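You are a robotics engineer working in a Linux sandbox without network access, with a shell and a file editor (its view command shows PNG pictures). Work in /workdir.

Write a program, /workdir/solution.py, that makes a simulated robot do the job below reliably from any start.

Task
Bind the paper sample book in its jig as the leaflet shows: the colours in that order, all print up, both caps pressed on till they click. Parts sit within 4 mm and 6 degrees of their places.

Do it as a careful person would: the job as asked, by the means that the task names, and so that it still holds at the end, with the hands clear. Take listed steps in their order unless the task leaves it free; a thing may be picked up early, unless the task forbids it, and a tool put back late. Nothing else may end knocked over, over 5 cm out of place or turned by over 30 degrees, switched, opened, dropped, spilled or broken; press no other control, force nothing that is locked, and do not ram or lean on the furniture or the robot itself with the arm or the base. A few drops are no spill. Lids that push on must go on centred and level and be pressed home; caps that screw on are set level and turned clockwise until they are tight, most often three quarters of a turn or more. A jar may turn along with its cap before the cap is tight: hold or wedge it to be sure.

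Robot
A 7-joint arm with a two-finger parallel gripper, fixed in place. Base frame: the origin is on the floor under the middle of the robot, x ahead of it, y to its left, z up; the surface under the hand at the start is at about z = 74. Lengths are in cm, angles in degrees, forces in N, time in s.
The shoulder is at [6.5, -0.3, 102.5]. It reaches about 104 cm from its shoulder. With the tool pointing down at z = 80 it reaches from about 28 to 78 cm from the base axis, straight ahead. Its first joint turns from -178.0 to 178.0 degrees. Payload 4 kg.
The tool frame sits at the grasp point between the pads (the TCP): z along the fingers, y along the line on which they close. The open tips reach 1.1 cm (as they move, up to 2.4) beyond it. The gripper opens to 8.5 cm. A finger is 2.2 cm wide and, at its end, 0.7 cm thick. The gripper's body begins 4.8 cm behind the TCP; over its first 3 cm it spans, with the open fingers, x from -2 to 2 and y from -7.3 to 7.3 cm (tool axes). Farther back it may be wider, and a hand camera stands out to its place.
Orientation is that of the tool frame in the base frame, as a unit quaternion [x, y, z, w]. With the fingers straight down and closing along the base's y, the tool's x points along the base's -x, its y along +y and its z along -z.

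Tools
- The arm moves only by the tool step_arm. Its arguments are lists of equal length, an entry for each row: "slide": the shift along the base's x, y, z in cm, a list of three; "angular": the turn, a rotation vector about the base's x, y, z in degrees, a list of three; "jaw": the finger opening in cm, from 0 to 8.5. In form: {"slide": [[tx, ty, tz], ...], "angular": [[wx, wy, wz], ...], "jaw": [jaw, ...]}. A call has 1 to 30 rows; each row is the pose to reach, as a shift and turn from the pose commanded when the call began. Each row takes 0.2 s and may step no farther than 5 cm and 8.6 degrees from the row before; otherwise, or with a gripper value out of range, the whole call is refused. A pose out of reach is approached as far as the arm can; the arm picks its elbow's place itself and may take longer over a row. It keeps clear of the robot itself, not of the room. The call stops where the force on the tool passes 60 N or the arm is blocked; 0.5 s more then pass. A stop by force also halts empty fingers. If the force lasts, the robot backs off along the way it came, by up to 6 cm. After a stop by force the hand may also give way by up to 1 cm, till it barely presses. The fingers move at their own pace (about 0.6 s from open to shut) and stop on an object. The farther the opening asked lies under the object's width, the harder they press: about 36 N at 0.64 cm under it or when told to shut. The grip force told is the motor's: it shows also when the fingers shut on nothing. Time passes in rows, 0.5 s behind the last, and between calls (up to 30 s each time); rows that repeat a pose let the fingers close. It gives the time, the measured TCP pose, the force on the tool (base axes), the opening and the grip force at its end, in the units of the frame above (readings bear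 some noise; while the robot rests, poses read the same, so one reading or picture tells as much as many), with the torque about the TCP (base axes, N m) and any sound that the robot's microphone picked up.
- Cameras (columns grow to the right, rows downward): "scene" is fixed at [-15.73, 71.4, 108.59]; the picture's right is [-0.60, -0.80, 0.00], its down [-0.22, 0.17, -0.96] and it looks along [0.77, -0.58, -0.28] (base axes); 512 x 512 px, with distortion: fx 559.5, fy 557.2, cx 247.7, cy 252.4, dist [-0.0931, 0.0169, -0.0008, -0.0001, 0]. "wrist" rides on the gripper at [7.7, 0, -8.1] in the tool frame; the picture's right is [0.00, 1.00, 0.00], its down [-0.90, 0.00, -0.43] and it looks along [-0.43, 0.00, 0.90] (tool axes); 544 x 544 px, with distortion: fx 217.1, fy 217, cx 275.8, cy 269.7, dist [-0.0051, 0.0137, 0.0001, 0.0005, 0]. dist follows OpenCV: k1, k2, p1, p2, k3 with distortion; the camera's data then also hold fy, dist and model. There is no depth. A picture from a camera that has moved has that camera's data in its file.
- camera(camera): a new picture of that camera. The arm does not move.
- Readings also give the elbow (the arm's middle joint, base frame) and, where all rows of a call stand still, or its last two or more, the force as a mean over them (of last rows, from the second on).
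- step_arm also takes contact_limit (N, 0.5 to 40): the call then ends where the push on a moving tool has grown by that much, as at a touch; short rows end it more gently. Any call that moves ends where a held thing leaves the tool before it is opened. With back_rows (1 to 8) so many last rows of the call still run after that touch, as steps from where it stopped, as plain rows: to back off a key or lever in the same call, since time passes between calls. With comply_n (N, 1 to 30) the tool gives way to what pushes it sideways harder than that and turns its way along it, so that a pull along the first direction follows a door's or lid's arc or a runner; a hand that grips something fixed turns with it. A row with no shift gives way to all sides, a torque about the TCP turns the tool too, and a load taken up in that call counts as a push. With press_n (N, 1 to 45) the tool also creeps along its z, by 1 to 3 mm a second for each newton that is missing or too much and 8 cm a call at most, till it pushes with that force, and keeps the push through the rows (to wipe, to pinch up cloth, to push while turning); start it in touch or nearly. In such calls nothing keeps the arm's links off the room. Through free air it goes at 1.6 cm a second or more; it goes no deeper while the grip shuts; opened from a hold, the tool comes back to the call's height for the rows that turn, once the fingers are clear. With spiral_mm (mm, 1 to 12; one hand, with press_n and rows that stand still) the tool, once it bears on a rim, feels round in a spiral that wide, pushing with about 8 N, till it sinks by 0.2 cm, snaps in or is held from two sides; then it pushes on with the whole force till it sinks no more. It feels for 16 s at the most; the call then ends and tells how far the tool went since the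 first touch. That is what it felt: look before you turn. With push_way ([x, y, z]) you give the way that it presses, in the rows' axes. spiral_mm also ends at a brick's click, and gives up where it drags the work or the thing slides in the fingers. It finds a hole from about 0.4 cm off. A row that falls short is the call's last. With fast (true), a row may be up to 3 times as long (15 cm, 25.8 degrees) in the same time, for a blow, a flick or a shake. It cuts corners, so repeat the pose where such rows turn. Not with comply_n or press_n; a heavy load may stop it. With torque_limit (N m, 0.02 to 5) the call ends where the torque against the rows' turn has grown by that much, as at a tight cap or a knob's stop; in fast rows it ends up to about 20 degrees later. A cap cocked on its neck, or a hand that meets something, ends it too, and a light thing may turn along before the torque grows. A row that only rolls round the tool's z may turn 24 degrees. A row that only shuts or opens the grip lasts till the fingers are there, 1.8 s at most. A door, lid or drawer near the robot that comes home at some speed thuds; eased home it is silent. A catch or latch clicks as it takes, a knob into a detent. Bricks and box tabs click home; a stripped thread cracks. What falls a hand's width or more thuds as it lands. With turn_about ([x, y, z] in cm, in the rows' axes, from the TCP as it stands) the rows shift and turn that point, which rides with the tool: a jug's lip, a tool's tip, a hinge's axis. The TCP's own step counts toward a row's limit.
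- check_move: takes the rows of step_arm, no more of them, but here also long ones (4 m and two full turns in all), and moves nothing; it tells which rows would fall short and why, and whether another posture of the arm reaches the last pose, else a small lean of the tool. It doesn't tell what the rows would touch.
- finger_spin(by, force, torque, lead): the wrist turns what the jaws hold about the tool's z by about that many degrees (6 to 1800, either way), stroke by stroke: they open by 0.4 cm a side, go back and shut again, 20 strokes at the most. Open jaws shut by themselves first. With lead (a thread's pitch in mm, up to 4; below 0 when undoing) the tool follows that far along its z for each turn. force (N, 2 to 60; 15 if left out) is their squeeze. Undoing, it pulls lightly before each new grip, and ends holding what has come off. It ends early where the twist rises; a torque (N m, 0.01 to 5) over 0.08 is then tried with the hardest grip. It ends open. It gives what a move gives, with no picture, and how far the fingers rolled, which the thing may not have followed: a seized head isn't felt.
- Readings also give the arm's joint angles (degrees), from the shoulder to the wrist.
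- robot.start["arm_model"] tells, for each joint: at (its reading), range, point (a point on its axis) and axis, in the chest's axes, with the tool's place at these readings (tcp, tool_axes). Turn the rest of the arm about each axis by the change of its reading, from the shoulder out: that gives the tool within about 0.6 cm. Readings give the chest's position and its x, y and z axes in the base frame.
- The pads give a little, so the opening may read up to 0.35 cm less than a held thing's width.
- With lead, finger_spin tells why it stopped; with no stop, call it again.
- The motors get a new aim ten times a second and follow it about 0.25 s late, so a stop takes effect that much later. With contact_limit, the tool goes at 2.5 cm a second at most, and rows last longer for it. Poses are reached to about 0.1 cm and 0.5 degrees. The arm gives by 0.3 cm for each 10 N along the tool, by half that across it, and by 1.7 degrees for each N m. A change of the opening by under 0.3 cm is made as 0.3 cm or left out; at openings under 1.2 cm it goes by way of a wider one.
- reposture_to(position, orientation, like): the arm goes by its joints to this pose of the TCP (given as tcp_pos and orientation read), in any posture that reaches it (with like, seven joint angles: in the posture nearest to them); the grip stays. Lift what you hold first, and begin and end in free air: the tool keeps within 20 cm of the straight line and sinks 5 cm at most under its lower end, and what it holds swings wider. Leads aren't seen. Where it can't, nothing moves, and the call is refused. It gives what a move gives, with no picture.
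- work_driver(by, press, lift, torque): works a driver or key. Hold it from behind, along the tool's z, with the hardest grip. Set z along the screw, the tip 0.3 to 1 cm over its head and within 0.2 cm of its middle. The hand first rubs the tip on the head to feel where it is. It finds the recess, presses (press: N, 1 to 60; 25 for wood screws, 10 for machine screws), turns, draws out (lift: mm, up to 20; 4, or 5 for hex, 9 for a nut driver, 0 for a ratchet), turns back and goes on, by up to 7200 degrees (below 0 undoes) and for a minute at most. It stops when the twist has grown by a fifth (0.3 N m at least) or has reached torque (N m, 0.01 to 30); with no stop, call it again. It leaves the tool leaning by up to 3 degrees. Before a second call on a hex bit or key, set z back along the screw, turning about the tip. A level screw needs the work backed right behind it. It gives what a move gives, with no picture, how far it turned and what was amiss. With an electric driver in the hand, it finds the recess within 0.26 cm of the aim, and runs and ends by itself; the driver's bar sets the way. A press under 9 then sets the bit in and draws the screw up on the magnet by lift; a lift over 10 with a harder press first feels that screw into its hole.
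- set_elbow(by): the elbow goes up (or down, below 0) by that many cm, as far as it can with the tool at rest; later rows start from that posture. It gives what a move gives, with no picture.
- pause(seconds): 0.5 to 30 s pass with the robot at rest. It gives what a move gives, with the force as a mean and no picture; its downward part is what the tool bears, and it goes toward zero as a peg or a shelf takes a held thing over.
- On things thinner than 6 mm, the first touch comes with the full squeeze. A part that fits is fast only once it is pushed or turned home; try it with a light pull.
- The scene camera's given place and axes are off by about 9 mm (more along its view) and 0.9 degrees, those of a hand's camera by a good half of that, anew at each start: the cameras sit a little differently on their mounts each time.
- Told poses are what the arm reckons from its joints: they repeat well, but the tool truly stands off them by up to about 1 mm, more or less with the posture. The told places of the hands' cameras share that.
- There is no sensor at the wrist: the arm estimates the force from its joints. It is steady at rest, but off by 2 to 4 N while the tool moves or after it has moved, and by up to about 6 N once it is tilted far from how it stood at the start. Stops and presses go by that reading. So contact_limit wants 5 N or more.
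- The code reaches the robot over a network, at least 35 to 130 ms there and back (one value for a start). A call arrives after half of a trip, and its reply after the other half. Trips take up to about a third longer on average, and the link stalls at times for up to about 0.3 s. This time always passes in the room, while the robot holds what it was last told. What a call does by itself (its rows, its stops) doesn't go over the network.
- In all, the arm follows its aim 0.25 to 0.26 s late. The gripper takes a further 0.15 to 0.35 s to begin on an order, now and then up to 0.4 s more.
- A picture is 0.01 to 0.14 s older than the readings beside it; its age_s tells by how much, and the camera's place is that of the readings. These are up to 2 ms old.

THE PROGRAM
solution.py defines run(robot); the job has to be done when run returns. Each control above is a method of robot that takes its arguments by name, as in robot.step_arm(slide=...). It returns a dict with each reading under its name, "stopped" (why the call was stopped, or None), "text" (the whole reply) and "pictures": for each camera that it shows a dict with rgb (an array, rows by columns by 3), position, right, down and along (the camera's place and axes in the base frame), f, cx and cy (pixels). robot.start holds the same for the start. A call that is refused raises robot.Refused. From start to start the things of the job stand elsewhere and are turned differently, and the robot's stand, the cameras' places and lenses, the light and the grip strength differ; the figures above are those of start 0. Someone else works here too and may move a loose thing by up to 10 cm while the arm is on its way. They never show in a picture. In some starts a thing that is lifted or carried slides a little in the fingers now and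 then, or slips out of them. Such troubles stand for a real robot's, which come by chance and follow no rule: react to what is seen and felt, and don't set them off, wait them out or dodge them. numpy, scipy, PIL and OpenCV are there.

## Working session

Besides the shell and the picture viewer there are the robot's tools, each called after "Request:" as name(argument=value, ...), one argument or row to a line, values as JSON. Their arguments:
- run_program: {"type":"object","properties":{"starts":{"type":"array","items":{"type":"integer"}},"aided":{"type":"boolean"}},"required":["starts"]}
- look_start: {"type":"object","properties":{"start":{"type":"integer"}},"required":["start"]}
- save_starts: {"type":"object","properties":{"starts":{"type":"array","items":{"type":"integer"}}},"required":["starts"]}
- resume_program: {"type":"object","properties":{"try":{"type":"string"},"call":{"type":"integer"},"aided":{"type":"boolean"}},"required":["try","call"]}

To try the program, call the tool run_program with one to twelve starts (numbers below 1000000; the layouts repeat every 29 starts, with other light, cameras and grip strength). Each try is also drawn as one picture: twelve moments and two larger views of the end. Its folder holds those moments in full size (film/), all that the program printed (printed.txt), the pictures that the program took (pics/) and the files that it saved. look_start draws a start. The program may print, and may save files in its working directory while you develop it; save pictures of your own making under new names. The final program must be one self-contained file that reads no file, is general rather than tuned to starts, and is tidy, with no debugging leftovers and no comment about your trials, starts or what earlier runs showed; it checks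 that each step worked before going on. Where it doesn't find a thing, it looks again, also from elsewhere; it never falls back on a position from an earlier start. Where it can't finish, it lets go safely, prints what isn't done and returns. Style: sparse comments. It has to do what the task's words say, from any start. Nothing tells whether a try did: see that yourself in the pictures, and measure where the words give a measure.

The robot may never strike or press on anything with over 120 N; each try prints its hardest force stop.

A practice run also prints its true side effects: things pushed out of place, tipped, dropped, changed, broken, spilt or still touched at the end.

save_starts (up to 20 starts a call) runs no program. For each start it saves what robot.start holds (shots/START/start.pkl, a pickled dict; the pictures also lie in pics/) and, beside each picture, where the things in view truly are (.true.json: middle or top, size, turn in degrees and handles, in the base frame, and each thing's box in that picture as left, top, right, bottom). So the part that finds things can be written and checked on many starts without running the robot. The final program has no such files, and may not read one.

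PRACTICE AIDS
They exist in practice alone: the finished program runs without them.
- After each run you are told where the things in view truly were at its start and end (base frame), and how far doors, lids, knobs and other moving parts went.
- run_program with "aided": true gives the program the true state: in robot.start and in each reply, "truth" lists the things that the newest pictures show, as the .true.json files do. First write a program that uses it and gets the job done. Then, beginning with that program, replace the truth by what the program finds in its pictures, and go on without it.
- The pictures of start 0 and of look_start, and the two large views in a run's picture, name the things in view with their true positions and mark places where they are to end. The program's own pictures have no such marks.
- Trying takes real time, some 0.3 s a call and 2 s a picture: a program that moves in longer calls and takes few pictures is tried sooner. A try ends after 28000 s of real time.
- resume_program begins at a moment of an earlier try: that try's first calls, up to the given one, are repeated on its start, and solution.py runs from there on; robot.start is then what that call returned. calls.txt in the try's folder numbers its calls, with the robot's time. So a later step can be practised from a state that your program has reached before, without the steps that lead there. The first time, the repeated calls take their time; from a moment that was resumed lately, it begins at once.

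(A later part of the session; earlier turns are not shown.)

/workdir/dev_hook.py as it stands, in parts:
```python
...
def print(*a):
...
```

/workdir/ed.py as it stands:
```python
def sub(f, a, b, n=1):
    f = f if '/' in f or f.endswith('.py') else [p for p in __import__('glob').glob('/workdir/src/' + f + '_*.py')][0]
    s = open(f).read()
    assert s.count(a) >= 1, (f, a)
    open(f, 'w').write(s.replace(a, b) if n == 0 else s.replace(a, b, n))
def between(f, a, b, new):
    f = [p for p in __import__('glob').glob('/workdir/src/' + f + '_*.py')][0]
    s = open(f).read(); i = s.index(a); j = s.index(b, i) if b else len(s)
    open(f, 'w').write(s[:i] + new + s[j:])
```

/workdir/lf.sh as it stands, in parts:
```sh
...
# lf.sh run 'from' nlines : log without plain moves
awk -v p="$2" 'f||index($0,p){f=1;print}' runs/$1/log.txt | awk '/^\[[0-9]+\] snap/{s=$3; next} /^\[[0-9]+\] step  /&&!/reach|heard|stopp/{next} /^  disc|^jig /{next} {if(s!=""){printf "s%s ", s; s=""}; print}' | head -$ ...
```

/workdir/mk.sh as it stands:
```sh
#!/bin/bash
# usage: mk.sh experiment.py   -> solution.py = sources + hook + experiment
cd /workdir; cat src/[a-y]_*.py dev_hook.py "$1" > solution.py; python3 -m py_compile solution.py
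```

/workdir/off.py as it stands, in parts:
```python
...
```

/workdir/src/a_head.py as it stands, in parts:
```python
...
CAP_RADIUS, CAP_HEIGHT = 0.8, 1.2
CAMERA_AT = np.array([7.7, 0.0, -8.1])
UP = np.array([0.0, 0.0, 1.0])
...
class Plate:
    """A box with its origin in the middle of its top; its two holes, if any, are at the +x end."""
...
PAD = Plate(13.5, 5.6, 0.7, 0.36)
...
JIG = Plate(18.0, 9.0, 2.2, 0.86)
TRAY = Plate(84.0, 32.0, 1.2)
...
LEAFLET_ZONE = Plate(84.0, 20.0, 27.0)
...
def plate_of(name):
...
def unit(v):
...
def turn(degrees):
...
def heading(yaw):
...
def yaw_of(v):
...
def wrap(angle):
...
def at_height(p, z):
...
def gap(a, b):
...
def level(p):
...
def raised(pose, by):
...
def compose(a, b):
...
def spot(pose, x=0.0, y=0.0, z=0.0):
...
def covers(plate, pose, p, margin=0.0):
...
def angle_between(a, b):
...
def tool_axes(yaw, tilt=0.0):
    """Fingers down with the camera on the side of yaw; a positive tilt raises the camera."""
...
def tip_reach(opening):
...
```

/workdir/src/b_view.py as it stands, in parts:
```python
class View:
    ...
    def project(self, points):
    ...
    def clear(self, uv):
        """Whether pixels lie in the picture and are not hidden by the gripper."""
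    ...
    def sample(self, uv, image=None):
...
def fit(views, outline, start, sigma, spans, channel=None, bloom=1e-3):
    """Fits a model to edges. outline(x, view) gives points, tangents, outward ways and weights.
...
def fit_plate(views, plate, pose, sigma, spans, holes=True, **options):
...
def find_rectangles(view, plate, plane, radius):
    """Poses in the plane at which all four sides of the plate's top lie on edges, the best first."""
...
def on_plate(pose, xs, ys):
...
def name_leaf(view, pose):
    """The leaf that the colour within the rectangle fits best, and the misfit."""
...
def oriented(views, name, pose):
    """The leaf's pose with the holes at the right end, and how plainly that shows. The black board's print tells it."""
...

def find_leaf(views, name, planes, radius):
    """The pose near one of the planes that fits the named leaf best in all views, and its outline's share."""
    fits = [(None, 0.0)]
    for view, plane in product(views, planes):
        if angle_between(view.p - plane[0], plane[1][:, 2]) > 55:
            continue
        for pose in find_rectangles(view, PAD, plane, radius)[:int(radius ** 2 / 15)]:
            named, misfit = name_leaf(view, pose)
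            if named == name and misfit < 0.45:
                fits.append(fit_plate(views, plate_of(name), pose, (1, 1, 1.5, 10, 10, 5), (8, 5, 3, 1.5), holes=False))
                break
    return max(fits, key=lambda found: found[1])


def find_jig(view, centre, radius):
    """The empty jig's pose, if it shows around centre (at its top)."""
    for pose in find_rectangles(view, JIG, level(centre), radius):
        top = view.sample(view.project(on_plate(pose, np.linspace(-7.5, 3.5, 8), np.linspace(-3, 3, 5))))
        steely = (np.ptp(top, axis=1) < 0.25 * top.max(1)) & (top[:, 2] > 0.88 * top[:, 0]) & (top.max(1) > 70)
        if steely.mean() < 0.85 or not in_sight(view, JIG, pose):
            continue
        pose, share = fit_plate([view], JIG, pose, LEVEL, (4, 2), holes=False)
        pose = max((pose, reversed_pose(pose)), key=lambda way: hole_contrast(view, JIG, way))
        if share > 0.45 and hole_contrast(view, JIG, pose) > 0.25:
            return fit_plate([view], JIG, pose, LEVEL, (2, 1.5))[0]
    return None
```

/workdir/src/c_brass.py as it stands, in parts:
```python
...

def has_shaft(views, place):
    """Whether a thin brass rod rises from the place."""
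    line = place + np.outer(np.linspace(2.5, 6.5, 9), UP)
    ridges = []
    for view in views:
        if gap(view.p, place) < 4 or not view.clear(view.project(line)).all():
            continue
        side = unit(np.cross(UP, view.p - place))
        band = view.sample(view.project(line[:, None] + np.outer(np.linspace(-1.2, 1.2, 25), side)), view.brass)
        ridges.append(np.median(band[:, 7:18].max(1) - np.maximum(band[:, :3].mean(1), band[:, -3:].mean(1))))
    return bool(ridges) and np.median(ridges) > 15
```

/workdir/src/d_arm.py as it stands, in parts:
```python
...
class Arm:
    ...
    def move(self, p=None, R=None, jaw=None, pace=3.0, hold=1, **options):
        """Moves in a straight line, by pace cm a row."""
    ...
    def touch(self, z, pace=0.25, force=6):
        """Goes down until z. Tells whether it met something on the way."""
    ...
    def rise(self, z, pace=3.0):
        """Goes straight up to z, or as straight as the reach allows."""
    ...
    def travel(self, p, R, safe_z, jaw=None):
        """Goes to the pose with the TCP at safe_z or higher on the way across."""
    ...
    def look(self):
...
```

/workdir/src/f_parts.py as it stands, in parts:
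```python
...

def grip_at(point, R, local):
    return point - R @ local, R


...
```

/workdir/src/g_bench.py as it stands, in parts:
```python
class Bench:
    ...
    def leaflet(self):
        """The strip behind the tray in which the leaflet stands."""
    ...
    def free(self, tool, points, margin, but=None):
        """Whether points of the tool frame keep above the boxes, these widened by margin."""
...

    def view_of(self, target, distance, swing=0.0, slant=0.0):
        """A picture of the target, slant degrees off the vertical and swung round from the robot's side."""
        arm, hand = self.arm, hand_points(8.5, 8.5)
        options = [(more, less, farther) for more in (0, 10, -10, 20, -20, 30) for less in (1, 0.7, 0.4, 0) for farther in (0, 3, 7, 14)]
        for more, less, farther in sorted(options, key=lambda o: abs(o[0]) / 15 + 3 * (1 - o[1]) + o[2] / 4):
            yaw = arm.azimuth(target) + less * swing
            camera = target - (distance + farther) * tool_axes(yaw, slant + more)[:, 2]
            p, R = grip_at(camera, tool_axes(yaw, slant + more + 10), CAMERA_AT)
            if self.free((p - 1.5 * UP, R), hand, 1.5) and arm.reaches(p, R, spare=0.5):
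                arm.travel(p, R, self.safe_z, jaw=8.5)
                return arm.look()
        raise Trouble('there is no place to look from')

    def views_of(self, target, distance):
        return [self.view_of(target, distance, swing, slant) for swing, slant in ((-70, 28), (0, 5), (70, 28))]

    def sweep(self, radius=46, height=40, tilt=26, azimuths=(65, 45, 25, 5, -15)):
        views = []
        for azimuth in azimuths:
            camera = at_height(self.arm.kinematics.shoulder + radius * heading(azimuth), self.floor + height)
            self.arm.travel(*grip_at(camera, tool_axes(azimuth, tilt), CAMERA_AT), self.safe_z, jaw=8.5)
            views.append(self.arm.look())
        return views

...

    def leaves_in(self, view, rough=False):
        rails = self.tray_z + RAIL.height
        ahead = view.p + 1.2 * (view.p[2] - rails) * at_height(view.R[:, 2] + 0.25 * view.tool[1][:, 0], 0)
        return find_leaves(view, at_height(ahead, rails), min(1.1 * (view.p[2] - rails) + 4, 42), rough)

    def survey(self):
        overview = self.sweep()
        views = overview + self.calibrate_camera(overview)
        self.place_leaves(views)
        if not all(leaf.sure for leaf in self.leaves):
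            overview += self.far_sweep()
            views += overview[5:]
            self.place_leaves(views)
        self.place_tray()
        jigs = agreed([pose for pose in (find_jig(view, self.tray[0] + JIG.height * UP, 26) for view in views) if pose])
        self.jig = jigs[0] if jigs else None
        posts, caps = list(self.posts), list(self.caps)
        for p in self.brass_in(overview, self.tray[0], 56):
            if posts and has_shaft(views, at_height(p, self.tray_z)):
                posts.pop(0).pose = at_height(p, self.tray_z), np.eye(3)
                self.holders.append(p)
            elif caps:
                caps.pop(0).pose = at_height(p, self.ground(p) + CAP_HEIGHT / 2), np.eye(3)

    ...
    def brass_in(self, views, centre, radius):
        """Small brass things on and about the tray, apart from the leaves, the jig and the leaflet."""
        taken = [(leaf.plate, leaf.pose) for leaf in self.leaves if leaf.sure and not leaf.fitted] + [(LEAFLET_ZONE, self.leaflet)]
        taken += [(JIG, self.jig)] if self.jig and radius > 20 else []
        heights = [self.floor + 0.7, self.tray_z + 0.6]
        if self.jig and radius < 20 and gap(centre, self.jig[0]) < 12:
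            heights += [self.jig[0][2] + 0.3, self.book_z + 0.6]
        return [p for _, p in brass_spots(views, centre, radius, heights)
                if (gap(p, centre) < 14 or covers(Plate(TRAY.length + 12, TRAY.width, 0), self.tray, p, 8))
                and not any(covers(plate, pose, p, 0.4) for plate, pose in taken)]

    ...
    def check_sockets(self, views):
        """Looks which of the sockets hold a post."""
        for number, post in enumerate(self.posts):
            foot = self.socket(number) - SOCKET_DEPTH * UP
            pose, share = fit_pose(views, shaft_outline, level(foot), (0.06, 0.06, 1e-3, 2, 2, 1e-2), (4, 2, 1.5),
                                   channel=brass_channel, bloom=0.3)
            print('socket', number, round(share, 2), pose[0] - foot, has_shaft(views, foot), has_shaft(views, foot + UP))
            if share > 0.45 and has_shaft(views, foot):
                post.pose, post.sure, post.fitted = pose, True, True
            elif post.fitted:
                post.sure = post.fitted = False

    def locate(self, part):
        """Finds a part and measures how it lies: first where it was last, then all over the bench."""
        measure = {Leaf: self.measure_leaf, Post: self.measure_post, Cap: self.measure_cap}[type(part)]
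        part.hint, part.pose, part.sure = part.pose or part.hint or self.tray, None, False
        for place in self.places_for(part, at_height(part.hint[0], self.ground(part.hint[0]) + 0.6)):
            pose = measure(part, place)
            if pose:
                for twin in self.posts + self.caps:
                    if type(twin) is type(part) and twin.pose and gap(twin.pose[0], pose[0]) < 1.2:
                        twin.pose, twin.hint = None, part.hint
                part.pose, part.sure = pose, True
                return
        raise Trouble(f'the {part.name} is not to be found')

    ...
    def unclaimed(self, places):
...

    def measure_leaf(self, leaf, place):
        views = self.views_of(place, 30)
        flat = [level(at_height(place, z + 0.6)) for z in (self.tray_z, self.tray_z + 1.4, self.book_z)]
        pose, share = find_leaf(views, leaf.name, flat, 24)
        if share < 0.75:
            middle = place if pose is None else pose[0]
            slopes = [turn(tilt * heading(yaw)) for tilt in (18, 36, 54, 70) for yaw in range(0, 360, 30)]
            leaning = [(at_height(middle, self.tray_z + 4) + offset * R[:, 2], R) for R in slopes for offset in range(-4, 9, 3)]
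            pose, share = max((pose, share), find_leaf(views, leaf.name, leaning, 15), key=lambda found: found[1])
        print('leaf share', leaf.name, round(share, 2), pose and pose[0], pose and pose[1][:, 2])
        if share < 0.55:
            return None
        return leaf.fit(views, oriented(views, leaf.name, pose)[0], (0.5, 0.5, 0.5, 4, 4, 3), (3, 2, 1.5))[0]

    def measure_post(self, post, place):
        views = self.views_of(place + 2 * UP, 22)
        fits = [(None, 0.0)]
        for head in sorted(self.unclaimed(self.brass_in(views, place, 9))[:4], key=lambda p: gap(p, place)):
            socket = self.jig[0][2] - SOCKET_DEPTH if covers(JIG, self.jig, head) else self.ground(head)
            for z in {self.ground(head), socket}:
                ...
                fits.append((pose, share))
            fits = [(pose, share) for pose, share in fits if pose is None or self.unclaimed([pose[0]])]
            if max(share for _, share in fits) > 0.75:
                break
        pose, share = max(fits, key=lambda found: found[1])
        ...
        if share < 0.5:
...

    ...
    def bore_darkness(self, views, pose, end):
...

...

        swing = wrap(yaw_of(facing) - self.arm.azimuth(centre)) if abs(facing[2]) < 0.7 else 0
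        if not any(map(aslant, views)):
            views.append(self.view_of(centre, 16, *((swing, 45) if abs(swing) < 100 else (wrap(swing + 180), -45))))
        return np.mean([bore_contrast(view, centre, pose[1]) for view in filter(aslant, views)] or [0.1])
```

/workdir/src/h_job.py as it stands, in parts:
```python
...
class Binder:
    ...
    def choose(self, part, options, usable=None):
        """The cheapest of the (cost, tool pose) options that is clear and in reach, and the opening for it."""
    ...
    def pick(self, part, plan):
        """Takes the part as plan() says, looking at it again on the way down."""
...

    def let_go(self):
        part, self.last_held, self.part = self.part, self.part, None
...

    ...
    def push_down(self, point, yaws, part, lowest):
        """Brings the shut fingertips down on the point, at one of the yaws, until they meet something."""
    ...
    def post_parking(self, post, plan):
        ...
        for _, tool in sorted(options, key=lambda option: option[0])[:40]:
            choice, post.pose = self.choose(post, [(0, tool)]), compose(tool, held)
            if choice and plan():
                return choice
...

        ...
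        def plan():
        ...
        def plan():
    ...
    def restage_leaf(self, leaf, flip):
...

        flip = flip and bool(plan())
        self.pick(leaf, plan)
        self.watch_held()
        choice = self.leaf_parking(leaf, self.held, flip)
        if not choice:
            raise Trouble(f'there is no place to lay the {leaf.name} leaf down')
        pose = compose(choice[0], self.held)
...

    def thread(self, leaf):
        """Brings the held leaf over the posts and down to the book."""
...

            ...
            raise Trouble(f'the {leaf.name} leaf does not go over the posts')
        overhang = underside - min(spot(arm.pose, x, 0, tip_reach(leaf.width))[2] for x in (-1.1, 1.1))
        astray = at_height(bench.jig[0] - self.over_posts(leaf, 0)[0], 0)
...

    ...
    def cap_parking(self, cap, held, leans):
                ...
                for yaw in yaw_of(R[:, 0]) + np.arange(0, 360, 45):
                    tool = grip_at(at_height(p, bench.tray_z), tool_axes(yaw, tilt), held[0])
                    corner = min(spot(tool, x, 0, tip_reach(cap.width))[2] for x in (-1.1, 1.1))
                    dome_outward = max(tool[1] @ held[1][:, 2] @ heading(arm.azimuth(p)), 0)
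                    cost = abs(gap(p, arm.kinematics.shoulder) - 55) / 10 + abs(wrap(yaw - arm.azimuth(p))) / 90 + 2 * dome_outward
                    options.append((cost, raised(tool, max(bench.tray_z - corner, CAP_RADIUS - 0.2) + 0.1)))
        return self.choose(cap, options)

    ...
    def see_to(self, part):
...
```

View /workdir/v/a.png

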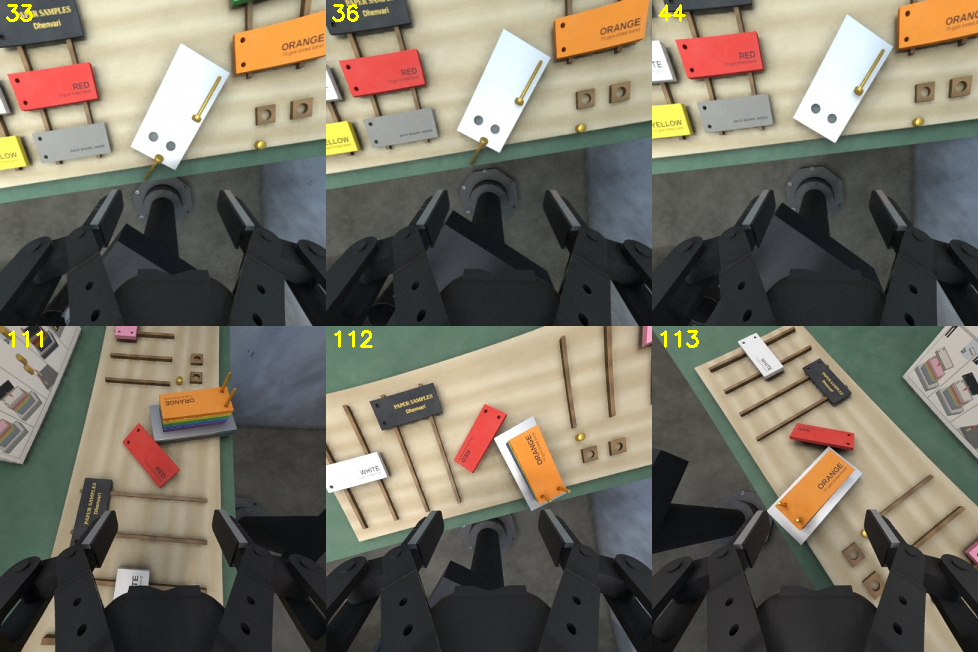

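```bash
cd /workdir && python3 - <<'E'
from ed import *
# --- shaft check along any axis
between('c','def has_shaft',None,'''def has_shaft(views, pose):
    """Whether a thin brass rod runs along the pose's z."""
    axis = pose[1][:, 2]
    line = pose[0] + np.outer(np.linspace(2.5, 6.5, 9), axis)
    ridges = []
    for view in views:
        side = np.cross(axis, view.p - pose[0])
        if np.linalg.norm(side) < 4 or not view.clear(view.project(line)).all():
            continue
        band = view.sample(view.project(line[:, None] + np.outer(np.linspace(-1.2, 1.2, 25), unit(side))), view.brass)
        ridges.append(np.median(band[:, 7:18].max(1) - np.maximum(band[:, :3].mean(1), band[:, -3:].mean(1))))
    return bool(ridges) and np.median(ridges) > 15
''')
sub('g',"has_shaft(views, at_height(p, self.tray_z))","has_shaft(views, level(at_height(p, self.tray_z)))")
sub('g',", has_shaft(views, foot), has_shaft(views, foot + UP))",", has_shaft(views, pose))")
sub('g',"if share > 0.45 and has_shaft(views, foot):","if share > 0.45 and has_shaft(views, pose):")
sub('g',"""            fits = [(pose, share) for pose, share in fits if pose is None or self.unclaimed([pose[0]])]
""","""            fits = [(pose, share) for pose, share in fits
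                    if pose is None or (self.unclaimed([pose[0]]) and (share > 0.7 or has_shaft(views, pose)))]
""")
# --- sweeps
between('g','    def sweep(','    def leaves_in','''    def ring(self, radius, height, tilt, azimuths):
        views = []
        for azimuth in azimuths:
            camera = at_height(self.arm.kinematics.shoulder + radius * heading(azimuth), self.floor + height)
            self.arm.travel(*grip_at(camera, tool_axes(azimuth, tilt), CAMERA_AT), self.safe_z, jaw=8.5)
            views.append(self.arm.look())
        return views

    def sweep(self):
        return self.ring(46, 40, 26, (65, 45, 25, 5, -15)) + self.ring(40, 36, 18, (-5, 20, 45, 70))

    def far_sweep(self):
        return self.ring(62, 32, 42, (-14, -2, 10, 26, 42, 58))

''')
sub('g',"""            overview += self.far_sweep()
            views += overview[5:]
""","""            far = self.far_sweep()
            overview, views = overview + far, views + far
""")
sub('g','''    def view_of(self''','''    def about_tray(self, p):
        """Whether p is where a loose part can get to: on or near the tray, short of the leaflet."""
        return covers(TRAY, self.tray, p, 12) and not covers(LEAFLET_ZONE, self.leaflet, p) and -0.5 < p[2] - self.floor < 14

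    def view_of(self''')
sub('g',"""if leaf.sure and not leaf.fitted] + [(LEAFLET_ZONE, self.leaflet)]""","""if leaf.sure and not leaf.fitted]""")
sub('g',"""                if (gap(p, centre) < 14 or covers(Plate(TRAY.length + 12, TRAY.width, 0), self.tray, p, 8))
                and not any(""","""                if self.about_tray(p) and not any(""")
sub('g',"""                if pose:
                    yield pose[0]
""","""                if pose and self.about_tray(pose[0]):
                    yield pose[0]
""")
between('b','def find_leaf(views','def find_jig','''def shows_leaf(view, name, pose):
    named, misfit = name_leaf(view, pose)
    return named == name and misfit < 0.45 and angle_between(view.p - pose[0], pose[1][:, 2]) < 70


def find_leaf(views, name, planes, radius):
    """The pose near one of the planes that fits the named leaf best in all views, and its outline's share."""
    fits = [(None, 0.0)]
    for view, plane in product(views, planes):
        if angle_between(view.p - plane[0], plane[1][:, 2]) > 55:
            continue
        for pose in find_rectangles(view, PAD, plane, radius)[:int(radius ** 2 / 15)]:
            if shows_leaf(view, name, pose):
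                pose, share = fit_plate(views, plate_of(name), pose, (1, 1, 1.5, 10, 10, 5), (8, 5, 3, 1.5), holes=False)
                fits.append((pose, share * shows_leaf(view, name, pose)))
                break
    return max(fits, key=lambda found: found[1])


''')
between('g','    def measure_leaf','    def measure_post','''    def measure_leaf(self, leaf, place):
        views = self.views_of(place, 30)
        flat = [level(at_height(place, z + 0.6)) for z in (self.tray_z, self.tray_z + 1.4, self.book_z)]
        pose, share = find_leaf(views, leaf.name, flat, 24)
        if share < 0.75 and leaf.tint is not None:
            middle = pose[0] if share > 0.4 else place
            slopes = [turn(tilt * heading(yaw)) for tilt in (18, 36, 54, 70) for yaw in range(0, 360, 30)]
            leaning = [(at_height(middle, self.tray_z + 4) + offset * R[:, 2], R) for R in slopes for offset in range(-4, 9, 3)]
            pose, share = max((pose, share), find_leaf(views, leaf.name, leaning, 15), key=lambda found: found[1])
        print('leaf share', leaf.name, round(share, 2), pose and pose[0], pose and pose[1][:, 2])
        if share < 0.5 or not self.about_tray(pose[0]):
            return None
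        views.append(self.view_facing(pose[0], pose[1][:, 2], 22, 0.8 * angle_between(pose[1][:, 2], UP)))
        pose = leaf.fit(views, oriented(views, leaf.name, pose)[0], (0.5, 0.5, 0.5, 4, 4, 3), (3, 2, 1.5))[0]
        share = leaf.fit(views[-1:], pose, leaf.sway, (2, 1.5))[1]
        print('verified', round(share, 2), name_leaf(views[-1], pose))
        return pose if share > 0.62 and shows_leaf(views[-1], leaf.name, pose) else None

''')
sub('g','''    def views_of(self''','''    def view_facing(self, target, facing, distance, slant):
        """A picture of the target from the side that it faces."""
        swing = wrap(yaw_of(facing) - self.arm.azimuth(target)) if facing[2] < 0.97 else 0
        return self.view_of(target, distance, *((swing, -slant) if abs(swing) < 80 else (wrap(swing + 180), slant)))

    def views_of(self''')
E
grep -n "def view_of" -A14 src/g_bench.py; python3 - <<'E'
exec(open('/workdir/off.py').read())
print(tool_axes(0,45)[:,2], tool_axes(0,45)[:,0])
E
```

```text
79:    def view_of(self, target, distance, swing=0.0, slant=0.0):
80-        """A picture of the target, slant degrees off the vertical and swung round from the robot's side."""
81-        arm, hand = self.arm, hand_points(8.5, 8.5)
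82-        options = [(more, less, farther) for more in (0, 10, -10, 20, -20, 30) for less in (1, 0.7, 0.4, 0) for farther in (0, 3, 7, 14)]
83-        for more, less, farther in sorted(options, key=lambda o: abs(o[0]) / 15 + 3 * (1 - o[1]) + o[2] / 4):
84-            yaw = arm.azimuth(target) + less * swing
85-            camera = target - (distance + farther) * tool_axes(yaw, slant + more)[:, 2]
86-            p, R = grip_at(camera, tool_axes(yaw, slant + more + 10), CAMERA_AT)
87-            if self.free((p - 1.5 * UP, R), hand, 1.5) and arm.reaches(p, R, spare=0.5):
88-                arm.travel(p, R, self.safe_z, jaw=8.5)
89-                return arm.look()
90-        raise Trouble('there is no place to look from')
91-
92-    def view_facing(self, target, facing, distance, slant):
93-        """A picture of the target from the side that it faces."""
[ 0.71  0.   -0.71] [0.71 0.   0.71]
```

```bash
cd /workdir && grep -h '^bore' runs/0[12]*/log.txt | sed -E 's/np.float[0-9]*//g' | grep -v '0.15' | cut -c1-110 | head -12; python3 - <<'E'
from ed import *
sub('g',"if facing[2] < 0.97 else 0","if facing[2] < 0.97 else 180")
sub('g',"""        swing = wrap(yaw_of(facing) - self.arm.azimuth(centre)) if abs(facing[2]) < 0.7 else 0
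        if not any(map(aslant, views)):
            views.append(self.view_of(centre, 16, *((swing, 45) if abs(swing) < 100 else (wrap(swing + 180), -45))))
""","""        if not any(map(aslant, views)):
            views.append(self.view_facing(centre, facing, 16, 45))
""")
sub('h',"""            choice, post.pose = self.choose(post, [(0, tool)]), compose(tool, held)
""","""            choice, post.pose = self.choose(post, [(0, self.clear_of_tray(tool, post))]), compose(tool, held)
""")
sub('h',"""                    tool = grip_at(at_height(p, bench.tray_z), tool_axes(yaw, tilt), held[0])
                    corner = min(spot(tool, x, 0, tip_reach(cap.width))[2] for x in (-1.1, 1.1))
""","""                    tool = grip_at(at_height(p, bench.tray_z + CAP_RADIUS - 0.1), tool_axes(yaw, tilt), held[0])
""")
sub('h',"""options.append((cost, raised(tool, max(bench.tray_z - corner, CAP_RADIUS - 0.2) + 0.1)))""","""options.append((cost, self.clear_of_tray(tool, cap)))""")
sub('h',"""    def let_go(self):""","""    def clear_of_tray(self, tool, part):
        return raised(tool, max(self.bench.tray_z + 0.1 - fingertip_z(tool, part.width), 0))

    def let_go(self):""")
sub('h',"""min(spot(arm.pose, x, 0, tip_reach(leaf.width))[2] for x in (-1.1, 1.1))""","""fingertip_z(arm.pose, leaf.width)""")
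sub('f',"""def grip_at(""","""def fingertip_z(tool, opening):
    return min(spot(tool, x, 0, tip_reach(opening))[2] for x in (-1.1, 1.1))


def grip_at(""")
sub('h',"""        flip = flip and bool(plan())
        self.pick(leaf, plan)
""","""        flip = flip and bool(plan())
        for _ in range(3):
            if not plan():
                self.drag(leaf)
        self.pick(leaf, plan)
""")
sub('h',"""    def thread(self, leaf):""","""    def drag(self, leaf):
        \"\"\"Draws a leaf that the fingers cannot get round towards open tray, with their tips on its top.\"\"\"
        arm, bench = self.arm, self.bench
        around = on_plate(leaf.pose, np.linspace(-6.5, 6.5, 9), (-4, -2, 0, 2, 4))

        def crowding(way):
            places = [at_height(p + reach * way, bench.tray_z + 0.5) for p in around for reach in (2.5, 5)]
            return sum(3 * (not covers(TRAY, bench.tray, p)) + 3 * covers(JIG, bench.jig, p)
                       + (not bench.free(level(p), np.zeros((1, 3)), 0, but=leaf)) for p in places)

        way = min((heading(yaw) for yaw in range(0, 360, 30)), key=crowding)
        self.push_down(leaf.pose[0] + UP, range(0, 360, 30), leaf, bench.tray_z)
        for _ in range(3):
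            arm.move(arm.p - 0.25 * UP)
            arm.move(arm.p + 1.5 * way, pace=0.4)
            arm.rise(arm.p[2] + 0.6)
            arm.touch(arm.p[2] - 3, force=8)
        arm.rise(bench.safe_z, pace=1.5)
        bench.locate(leaf)

    def thread(self, leaf):""")
E
./mk.sh exp/full.py; cat rs.py; grep -n "=== begin red" runs/024_start21/log.txt | head -3
```

```text
bore -0.4104461 None
bore 0.52218246 None
bore 0.16549361 None
bore -0.35242867 None
bore -0.33360434 None
bore None None
bore -0.34848267 None
bore None None
bore 0.18439287 None
bore -0.31706142 None
bore -0.6297974 None
bore -0.40295947 None
# rs.py run 'part name' [experiment.py]: builds solution.py that resumes there
import sys,pickle,subprocess
S=pickle.load(open(f'runs/{sys.argv[1]}/state.pkl','rb'))
call,state=S['states'][int(sys.argv[2]) if sys.argv[2].isdigit() else sys.argv[2]]
ins=f'RESUME = {pickle.dumps(state)!r}\n'+(open(sys.argv[3]).read() if len(sys.argv)>3 else '')
open('exp/_r.py','w').write(open('exp/full.py').read().replace('#INSERT',ins))
subprocess.run(['./mk.sh','exp/_r.py']); print('resume at call',call)
616:=== begin red 457
645:=== begin red 480
668:=== begin red 497
```

```bash
cd /workdir && cat > exp/x3.py <<'E'
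def EXPERIMENT(job):
    job.see_to(job.bench.leaves[6])
E
python3 rs.py 024_start21 480 exp/x3.py
```

```text
resume at call 480
```

Request:
resume_program(
  try="024_start21",
  call=480,
  aided=true,
)

```text
start 21: the program ran to its end; ended at 891 s after 89 calls; force stops 0; side effects: none; picture: runs/025_start21/film.png
truly, at the start (base frame, cm): binding jig middle [53.5, 17.4, 76.3], turned 58.0 degrees; grey punched board middle [37.5, 32.6, 76.0], turned -45.0 degrees; purple sample pad middle [81.7, 1.8, 76.2], turned -45.0 degrees; blue sample pad middle [39.7, 57.3, 76.2], turned -45.0 degrees; green sample pad middle [77.1, 19.9, 76.2], turned -45.0 degrees; yellow sample pad middle [26.2, 43.9, 76.2], turned -45.0 degrees; orange sample pad middle [70.4, 13.2, 76.2], turned -45.0 degrees; red sample pad middle [44.3, 39.3, 76.2], turned -45.0 degrees; pink sample pad middle [88.5, 8.6, 76.2], turned -45.0 degrees; white sample pad middle [33.0, 50.6, 76.2], turned -45.0 degrees; black title board middle [51.0, 46.0, 76.0], turned -45.0 degrees; brass binding post middle [62.3, 7.1, 79.0], turned -45.0 degrees; brass binding post middle [66.5, 2.9, 79.0], turned -45.0 degrees; brass post cap middle [64.1, 11.2, 75.8], turned -133.0 degrees; brass post cap middle [77.4, -9.1, 75.8], turned 3.0 degrees; sample book board middle [57.3, 26.2, 74.9], turned -45.0 degrees
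truly, at the end (base frame, cm): binding jig middle [53.5, 17.4, 76.3], turned 58.0 degrees; grey punched board middle [53.5, 17.5, 77.5], turned 59.0 degrees; purple sample pad middle [53.5, 17.5, 78.0], turned 59.0 degrees; blue sample pad middle [53.5, 17.4, 78.7], turned 58.0 degrees; green sample pad middle [53.5, 17.4, 79.4], turned 58.0 degrees; yellow sample pad middle [53.5, 17.4, 80.1], turned 58.0 degrees; orange sample pad middle [53.5, 17.4, 80.8], turned 57.0 degrees; red sample pad middle [53.5, 17.5, 81.5], turned 58.0 degrees; pink sample pad middle [88.5, 8.6, 76.2], turned -45.0 degrees; white sample pad middle [33.0, 50.6, 76.2], turned -45.0 degrees; black title board middle [51.0, 46.0, 76.0], turned -45.0 degrees; brass binding post middle [52.0, 11.8, 80.6], turned -39.0 degrees; brass binding post middle [49.1, 13.6, 80.6], turned -25.0 degrees; brass post cap middle [64.1, 11.2, 75.8], turned -133.0 degrees; sample book board middle [57.4, 26.2, 74.9], turned -45.0 degrees; sample book leaflet middle [91.1, 42.1, 87.3], turned -51.0 degrees
finished
```

```bash
cd /workdir && ./mk.sh exp/full.py && rm -rf src_v4 && cp -r src src_v4 && df -h /workdir | tail -1 && du -sh runs
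```

```text
/dev/vda        252G  9.5G   72G  12% /
8.1G	runs
```

Request:
run_program(
  starts=[19,20,22,23,26,32,50,39],
  aided=true,
)

```text
start 19: the program ran to its end; ended at 719 s after 519 calls; force stops 0; side effects: none; picture: runs/026_start19/film.png
truly, at the start (base frame, cm): binding jig middle [42.3, 17.5, 76.3], turned -42.0 degrees; grey punched board middle [26.9, 29.1, 76.0], turned -45.0 degrees; purple sample pad middle [71.1, -1.7, 76.2], turned -45.0 degrees; blue sample pad middle [29.1, 53.8, 76.2], turned -45.0 degrees; green sample pad middle [66.5, 16.3, 76.2], turned -45.0 degrees; yellow sample pad middle [15.6, 40.4, 76.2], turned -45.0 degrees; orange sample pad middle [59.8, 9.6, 76.2], turned -45.0 degrees; red sample pad middle [33.7, 35.8, 76.2], turned -45.0 degrees; pink sample pad middle [77.9, 5.0, 76.2], turned -45.0 degrees; white sample pad middle [22.3, 47.1, 76.2], turned -45.0 degrees; black title board middle [40.4, 42.5, 76.0], turned -45.0 degrees; brass binding post middle [51.7, 3.6, 79.0], turned -45.0 degrees; brass binding post middle [55.9, -0.6, 79.0], turned -45.0 degrees; brass post cap middle [46.2, 3.7, 75.8], turned -146.0 degrees; brass post cap middle [67.2, -14.0, 75.8], turned -108.0 degrees; sample book board middle [46.7, 22.7, 74.9], turned -45.0 degrees
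truly, at the end (base frame, cm): binding jig middle [42.3, 17.5, 76.3], turned -42.0 degrees; grey punched board middle [42.4, 17.6, 77.5], turned -42.0 degrees; purple sample pad middle [42.3, 17.6, 78.0], turned -42.0 degrees; blue sample pad middle [42.4, 17.5, 78.7], turned -42.0 degrees; green sample pad middle [42.4, 17.6, 79.4], turned -42.0 degrees; yellow sample pad middle [42.3, 17.5, 80.1], turned -43.0 degrees; orange sample pad middle [42.3, 17.5, 80.8], turned -43.0 degrees; red sample pad middle [42.3, 17.5, 81.5], turned -43.0 degrees; pink sample pad middle [42.3, 17.6, 82.2], turned -42.0 degrees; white sample pad middle [42.3, 17.6, 82.9], turned -42.0 degrees; black title board middle [42.3, 17.6, 83.4], turned -42.0 degrees; brass post cap middle [39.4, 22.5, 84.3], turned -86.0 degrees; brass post cap middle [37.1, 20.0, 84.4], turned -62.0 degrees; sample book board middle [46.7, 22.7, 74.9], turned -45.0 degrees
finished

start 20: the program ran to its end; ended at 810 s after 565 calls; force stops 0; side effects: none; picture: runs/026_start20/film.png
truly, at the start (base frame, cm): binding jig middle [46.4, 27.0, 76.3], turned 63.0 degrees; grey punched board middle [30.5, 32.6, 76.0], turned -45.0 degrees; purple sample pad middle [74.7, 1.8, 76.2], turned -45.0 degrees; blue sample pad middle [32.6, 57.3, 76.2], turned -45.0 degrees; green sample pad middle [70.1, 19.9, 76.2], turned -45.0 degrees; yellow sample pad middle [19.2, 43.9, 76.2], turned -45.0 degrees; orange sample pad middle [63.4, 13.2, 76.2], turned -45.0 degrees; red sample pad middle [37.2, 39.3, 76.2], turned -45.0 degrees; pink sample pad middle [81.4, 8.6, 76.2], turned -45.0 degrees; white sample pad middle [25.9, 50.6, 76.2], turned -45.0 degrees; black title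 board middle [43.9, 46.0, 76.0], turned -45.0 degrees; brass binding post middle [55.2, 7.1, 79.0], turned -45.0 degrees; brass binding post middle [59.5, 2.9, 79.0], turned -45.0 degrees; brass post cap middle [58.1, -3.9, 75.8], turned -137.0 degrees; brass post cap middle [51.8, 4.8, 75.8], turned 109.0 degrees
truly, at the end (base frame, cm): binding jig middle [46.4, 27.0, 76.3], turned 63.0 degrees; grey punched board middle [46.4, 27.1, 77.5], turned 63.0 degrees; purple sample pad middle [46.4, 27.0, 78.0], turned 63.0 degrees; blue sample pad middle [46.4, 27.0, 78.7], turned 63.0 degrees; green sample pad middle [46.4, 27.1, 79.4], turned 63.0 degrees; yellow sample pad middle [46.4, 27.1, 80.1], turned 63.0 degrees; orange sample pad middle [46.4, 27.1, 80.8], turned 63.0 degrees; red sample pad middle [46.4, 27.1, 81.5], turned 63.0 degrees; pink sample pad middle [46.5, 27.1, 82.2], turned 63.0 degrees; white sample pad middle [46.5, 27.1, 82.9], turned 63.0 degrees; black title board middle [46.5, 27.1, 83.4], turned 63.0 degrees; brass post cap middle [45.4, 21.4, 84.3], turned -104.0 degrees; brass post cap middle [42.4, 22.9, 84.3], turned 121.0 degrees; sample book board middle [50.3, 26.2, 74.9], turned -45.0 degrees
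truly, parts that move: brown mailer right inner wall turns from 90 (shut) to 0 (open) degrees: -0 at the start, -0 to -0 on the way, -0 at the end
finished

start 22: the program ran to its end; ended at 1002 s after 691 calls; force stops 0; side effects: none; picture: runs/026_start22/film.png
truly, at the start (base frame, cm): binding jig middle [56.6, 22.3, 76.3], turned -150.0 degrees; grey punched board middle [41.1, 29.1, 76.0], turned -45.0 degrees; purple sample pad middle [85.3, -1.7, 76.2], turned -45.0 degrees; blue sample pad middle [43.2, 53.8, 76.2], turned -45.0 degrees; green sample pad middle [80.7, 16.3, 76.2], turned -45.0 degrees; yellow sample pad middle [29.8, 40.4, 76.2], turned -45.0 degrees; orange sample pad middle [74.0, 9.6, 76.2], turned -45.0 degrees; red sample pad middle [47.8, 35.8, 76.2], turned -45.0 degrees; pink sample pad middle [92.0, 5.0, 76.2], turned -45.0 degrees; white sample pad middle [36.5, 47.1, 76.2], turned -45.0 degrees; black title board middle [54.5, 42.5, 76.0], turned -45.0 degrees; brass binding post middle [65.8, 3.6, 79.0], turned -45.0 degrees; brass binding post middle [70.1, -0.6, 79.0], turned -45.0 degrees; brass post cap middle [84.4, -9.4, 75.8], turned -31.0 degrees; brass post cap middle [60.7, 9.8, 75.8], turned -125.0 degrees; sample book board middle [60.9, 22.7, 74.9], turned -45.0 degrees
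truly, at the end (base frame, cm): binding jig middle [56.6, 22.3, 76.3], turned -150.0 degrees; grey punched board middle [56.7, 22.3, 77.5], turned -150.0 degrees; purple sample pad middle [56.7, 22.3, 78.0], turned -150.0 degrees; blue sample pad middle [56.7, 22.3, 78.7], turned -150.0 degrees; green sample pad middle [56.7, 22.3, 79.4], turned -150.0 degrees; yellow sample pad middle [56.7, 22.4, 80.1], turned -150.0 degrees; orange sample pad middle [56.7, 22.3, 80.8], turned -149.0 degrees; red sample pad middle [56.7, 22.3, 81.5], turned -149.0 degrees; pink sample pad middle [56.7, 22.3, 82.2], turned -149.0 degrees; white sample pad middle [56.7, 22.3, 82.9], turned -150.0 degrees; black title board middle [56.7, 22.3, 83.4], turned -150.0 degrees; brass post cap middle [60.6, 26.6, 84.3], turned 47.0 degrees; brass post cap middle [62.3, 23.6, 84.3], turned -153.0 degrees; sample book board middle [60.9, 22.7, 74.9], turned -45.0 degrees
second cap: there is no place to look from
second cap: there is no place to look from
second cap: there is no place to look from
second cap: the second cap is not where it was
finished

start 23: the program ran to its end; ended at 1143 s after 654 calls; force stops 0; side effects: none; picture: runs/026_start23/film.png
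truly, at the start (base frame, cm): binding jig middle [50.6, 15.4, 76.3], turned -130.0 degrees; grey punched board middle [30.5, 25.5, 76.0], turned -45.0 degrees; purple sample pad middle [74.7, -5.2, 76.2], turned -45.0 degrees; blue sample pad middle [32.6, 50.3, 76.2], turned -45.0 degrees; green sample pad middle [70.1, 12.8, 76.2], turned -45.0 degrees; yellow sample pad middle [19.2, 36.8, 76.2], turned -45.0 degrees; orange sample pad middle [63.4, 6.1, 76.2], turned -45.0 degrees; red sample pad middle [37.2, 32.2, 76.2], turned -45.0 degrees; pink sample pad middle [81.4, 1.5, 76.2], turned -45.0 degrees; white sample pad middle [25.9, 43.6, 76.2], turned -45.0 degrees; black title board middle [43.9, 39.0, 76.0], turned -45.0 degrees; brass binding post middle [55.2, 0.1, 79.0], turned -45.0 degrees; brass binding post middle [59.5, -4.2, 79.0], turned -45.0 degrees; brass post cap middle [55.1, -4.0, 75.8], turned -45.0 degrees; brass post cap middle [65.7, -17.6, 75.8], turned -130.0 degrees; sample book board middle [50.3, 19.2, 74.9], turned -45.0 degrees
truly, at the end (base frame, cm): binding jig middle [50.6, 15.4, 76.3], turned -130.0 degrees; grey punched board middle [39.0, 18.6, 75.3], turned -136.0 degrees; purple sample pad middle [74.7, -5.2, 76.2], turned -45.0 degrees; blue sample pad middle [32.6, 50.3, 76.2], turned -45.0 degrees; green sample pad middle [70.1, 12.8, 76.2], turned -45.0 degrees; yellow sample pad middle [19.2, 36.8, 76.2], turned -45.0 degrees; orange sample pad middle [63.4, 6.1, 76.2], turned -45.0 degrees; red sample pad middle [37.2, 32.2, 76.2], turned -45.0 degrees; white sample pad middle [25.9, 43.6, 76.2], turned -45.0 degrees; black title board middle [43.9, 39.0, 76.0], turned -45.0 degrees; brass binding post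 middle [52.9, 20.8, 80.6], turned -21.0 degrees; brass binding post middle [55.5, 18.6, 80.6], turned -35.0 degrees; brass post cap middle [55.1, -4.0, 75.8], turned -45.0 degrees; brass post cap middle [65.7, -17.6, 75.8], turned -130.0 degrees; sample book board middle [50.3, 19.2, 74.9], turned -45.0 degrees
truly, parts that move: brown mailer right inner wall turns from 90 (shut) to 0 (open) degrees: -0 at the start, -0 to -0 on the way, -0 at the end
grey: it slipped out of the fingers
grey: the grey is not to be found
grey: the grey is not to be found
grey: the grey is not to be found
grey: the grey is not to be found
grey: the grey is not to be found
grey: the grey is not to be found
grey: the grey is not to be found
FAILED the grey is not to be found

start 26: the program ran to its end; ended at 959 s after 663 calls; force stops 0; side effects: none; picture: runs/026_start26/film.png
truly, at the start (base frame, cm): binding jig middle [48.9, 14.1, 76.3], turned 52.0 degrees; grey punched board middle [34.0, 22.0, 76.0], turned -45.0 degrees; purple sample pad middle [78.2, -8.8, 76.2], turned -45.0 degrees; blue sample pad middle [36.1, 46.7, 76.2], turned -45.0 degrees; green sample pad middle [73.6, 9.3, 76.2], turned -45.0 degrees; yellow sample pad middle [22.7, 33.3, 76.2], turned -45.0 degrees; orange sample pad middle [66.9, 2.5, 76.2], turned -45.0 degrees; red sample pad middle [40.7, 28.7, 76.2], turned -45.0 degrees; pink sample pad middle [84.9, -2.1, 76.2], turned -45.0 degrees; white sample pad middle [29.4, 40.0, 76.2], turned -45.0 degrees; black title board middle [47.4, 35.4, 76.0], turned -45.0 degrees; brass binding post middle [58.8, -3.5, 79.0], turned -45.0 degrees; brass binding post middle [63.0, -7.7, 79.0], turned -45.0 degrees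; brass post cap middle [59.6, -11.0, 75.8], turned -173.0 degrees; brass post cap middle [86.3, 4.9, 75.8], turned 19.0 degrees; sample book board middle [53.8, 15.6, 74.9], turned -45.0 degrees
truly, at the end (base frame, cm): binding jig middle [48.9, 14.1, 76.3], turned 52.0 degrees; grey punched board middle [48.9, 14.2, 77.5], turned 52.0 degrees; purple sample pad middle [49.0, 14.1, 78.0], turned 52.0 degrees; blue sample pad middle [49.0, 14.1, 78.7], turned 52.0 degrees; green sample pad middle [49.0, 14.1, 79.4], turned 52.0 degrees; yellow sample pad middle [49.0, 14.2, 80.1], turned 53.0 degrees; orange sample pad middle [48.9, 14.2, 80.8], turned 53.0 degrees; red sample pad middle [48.9, 14.2, 81.5], turned 53.0 degrees; pink sample pad middle [48.9, 14.2, 82.2], turned 53.0 degrees; white sample pad middle [49.0, 14.1, 82.9], turned 53.0 degrees; black title board middle [49.0, 14.2, 83.4], turned 53.0 degrees; brass post cap middle [44.2, 10.7, 84.3], turned -167.0 degrees; brass post cap middle [46.9, 8.7, 84.3], turned -3.0 degrees; sample book board middle [53.8, 15.6, 74.9], turned -45.0 degrees
truly, parts that move: brown mailer right inner wall turns from 90 (shut) to 0 (open) degrees: -0 at the start, -0 to -0 on the way, -0 at the end
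second cap: the second cap is not where it was
finished

start 32: the program ran to its end; ended at 855 s after 596 calls; force stops 0; side effects: none; picture: runs/026_start32/film.png
truly, at the start (base frame, cm): binding jig middle [58.2, 32.5, 76.3], turned 40.0 degrees; grey punched board middle [37.5, 32.6, 76.0], turned -45.0 degrees; purple sample pad middle [81.7, 1.8, 76.2], turned -45.0 degrees; blue sample pad middle [39.7, 57.3, 76.2], turned -45.0 degrees; green sample pad middle [77.1, 19.9, 76.2], turned -45.0 degrees; yellow sample pad middle [26.2, 43.9, 76.2], turned -45.0 degrees; orange sample pad middle [70.4, 13.2, 76.2], turned -45.0 degrees; red sample pad middle [44.3, 39.3, 76.2], turned -45.0 degrees; pink sample pad middle [88.5, 8.6, 76.2], turned -45.0 degrees; white sample pad middle [33.0, 50.6, 76.2], turned -45.0 degrees; black title board middle [51.0, 46.0, 76.0], turned -45.0 degrees; brass binding post middle [62.3, 7.1, 79.0], turned -45.0 degrees; brass binding post middle [66.5, 2.9, 79.0], turned -45.0 degrees; brass post cap middle [74.7, 29.8, 75.8], turned 155.0 degrees; brass post cap middle [54.1, 14.8, 75.8], turned -93.0 degrees
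truly, at the end (base frame, cm): binding jig middle [58.2, 32.5, 76.3], turned 40.0 degrees; grey punched board middle [58.2, 32.6, 77.5], turned 41.0 degrees; purple sample pad middle [58.2, 32.5, 78.0], turned 40.0 degrees; blue sample pad middle [58.2, 32.5, 78.7], turned 41.0 degrees; green sample pad middle [58.2, 32.5, 79.4], turned 40.0 degrees; yellow sample pad middle [58.3, 32.6, 80.1], turned 40.0 degrees; orange sample pad middle [58.3, 32.5, 80.8], turned 41.0 degrees; red sample pad middle [58.2, 32.6, 81.5], turned 41.0 degrees; pink sample pad middle [58.3, 32.6, 82.2], turned 41.0 degrees; white sample pad middle [58.3, 32.5, 82.9], turned 40.0 degrees; black title board middle [58.3, 32.6, 83.4], turned 40.0 degrees; brass post cap middle [55.1, 27.7, 84.3], turned -169.0 degrees; brass post cap middle [52.9, 30.2, 84.3], turned -123.0 degrees; sample book board middle [57.3, 26.2, 74.9], turned -45.0 degrees
finished

start 50: the program ran to its end; ended at 1125 s after 743 calls; force stops 0; side effects: none; picture: runs/026_start50/film.png
truly, at the start (base frame, cm): binding jig middle [53.5, 17.4, 76.3], turned 58.0 degrees; grey punched board middle [37.5, 32.6, 76.0], turned -45.0 degrees; purple sample pad middle [81.7, 1.8, 76.2], turned -45.0 degrees; blue sample pad middle [39.7, 57.3, 76.2], turned -45.0 degrees; green sample pad middle [77.1, 19.9, 76.2], turned -45.0 degrees; yellow sample pad middle [26.2, 43.9, 76.2], turned -45.0 degrees; orange sample pad middle [70.4, 13.2, 76.2], turned -45.0 degrees; red sample pad middle [44.3, 39.3, 76.2], turned -45.0 degrees; pink sample pad middle [88.5, 8.6, 76.2], turned -45.0 degrees; white sample pad middle [33.0, 50.6, 76.2], turned -45.0 degrees; black title board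 middle [51.0, 46.0, 76.0], turned -45.0 degrees; brass binding post middle [62.3, 7.1, 79.0], turned -45.0 degrees; brass binding post middle [66.5, 2.9, 79.0], turned -45.0 degrees; brass post cap middle [64.1, 11.2, 75.8], turned -133.0 degrees; brass post cap middle [77.4, -9.1, 75.8], turned 3.0 degrees; sample book board middle [57.3, 26.2, 74.9], turned -45.0 degrees
truly, at the end (base frame, cm): binding jig middle [53.5, 17.4, 76.3], turned 58.0 degrees; grey punched board middle [53.4, 17.4, 77.5], turned 58.0 degrees; purple sample pad middle [53.4, 17.5, 78.0], turned 59.0 degrees; blue sample pad middle [53.4, 17.4, 78.7], turned 59.0 degrees; green sample pad middle [53.4, 17.5, 79.4], turned 59.0 degrees; yellow sample pad middle [53.4, 17.4, 80.1], turned 59.0 degrees; orange sample pad middle [53.5, 17.4, 80.8], turned 59.0 degrees; red sample pad middle [53.5, 17.4, 81.5], turned 58.0 degrees; pink sample pad middle [53.5, 17.4, 82.2], turned 58.0 degrees; white sample pad middle [53.5, 17.4, 82.9], turned 58.0 degrees; black title board middle [56.1, 29.7, 75.3], turned 149.0 degrees; brass post cap middle [77.4, -9.1, 75.8], turned 3.0 degrees; sample book board middle [57.3, 26.2, 74.9], turned -45.0 degrees; sample book leaflet middle [91.1, 42.1, 87.3], turned -51.0 degrees
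green: it slipped out of the fingers
red: it slipped out of the fingers
black: it slipped out of the fingers
black: the fingers missed the black
black: the fingers missed the black
black: the fingers missed the black
black: the fingers missed the black
black: the fingers missed the black
black: the fingers missed the black
black: the fingers missed the black
FAILED the fingers missed the black

start 39: the program ran to its end; ended at 721 s after 461 calls; force stops 0; side effects: none; picture: runs/026_start39/film.png
truly, at the start (base frame, cm): binding jig middle [46.1, 27.2, 76.3], turned 8.0 degrees; grey punched board middle [30.5, 39.7, 76.0], turned -45.0 degrees; purple sample pad middle [74.7, 8.9, 76.2], turned -45.0 degrees; blue sample pad middle [32.6, 64.4, 76.2], turned -45.0 degrees; green sample pad middle [70.1, 26.9, 76.2], turned -45.0 degrees; yellow sample pad middle [19.2, 51.0, 76.2], turned -45.0 degrees; orange sample pad middle [63.4, 20.2, 76.2], turned -45.0 degrees; red sample pad middle [37.2, 46.4, 76.2], turned -45.0 degrees; pink sample pad middle [81.4, 15.6, 76.2], turned -45.0 degrees; white sample pad middle [25.9, 57.7, 76.2], turned -45.0 degrees; black title board middle [43.9, 53.1, 76.0], turned -45.0 degrees; brass binding post middle [55.2, 14.2, 79.0], turned -45.0 degrees; brass binding post middle [59.5, 10.0, 79.0], turned -45.0 degrees; brass post cap middle [50.7, 11.4, 75.8], turned -139.0 degrees; brass post cap middle [68.4, -4.8, 75.8], turned -41.0 degrees; sample book board middle [50.3, 33.3, 74.9], turned -45.0 degrees
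truly, at the end (base frame, cm): binding jig middle [46.1, 27.2, 76.3], turned 8.0 degrees; grey punched board middle [30.4, 39.7, 76.0], turned -45.0 degrees; purple sample pad middle [74.7, 8.9, 76.2], turned -45.0 degrees; blue sample pad middle [32.6, 64.4, 76.2], turned -45.0 degrees; green sample pad middle [70.1, 26.9, 76.2], turned -45.0 degrees; yellow sample pad middle [19.2, 51.0, 76.2], turned -45.0 degrees; orange sample pad middle [63.4, 20.2, 76.2], turned -45.0 degrees; red sample pad middle [37.2, 46.4, 76.2], turned -45.0 degrees; pink sample pad middle [81.4, 15.6, 76.2], turned -45.0 degrees; white sample pad middle [25.9, 57.7, 76.2], turned -45.0 degrees; black title board middle [43.9, 53.1, 76.0], turned -45.0 degrees; brass binding post middle [40.8, 24.7, 80.6], turned -26.0 degrees; brass binding post middle [65.9, 3.1, 75.8], turned -111.0 degrees; brass post cap middle [50.7, 11.4, 75.8], turned -139.0 degrees; brass post cap middle [68.4, -4.8, 75.8], turned -41.0 degrees; sample book board middle [50.3, 33.3, 74.9], turned -45.0 degrees
grey: the grey leaf does not go over the posts
second post: the second post is not where it was
second post: the second post is not where it was
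second post: the second post is not where it was
second post: the second post is not where it was
second post: the second post is not where it was
second post: the second post is not where it was
second post: the second post is not where it was
second post: the second post is not where it was
FAILED the second post is not where it was
```

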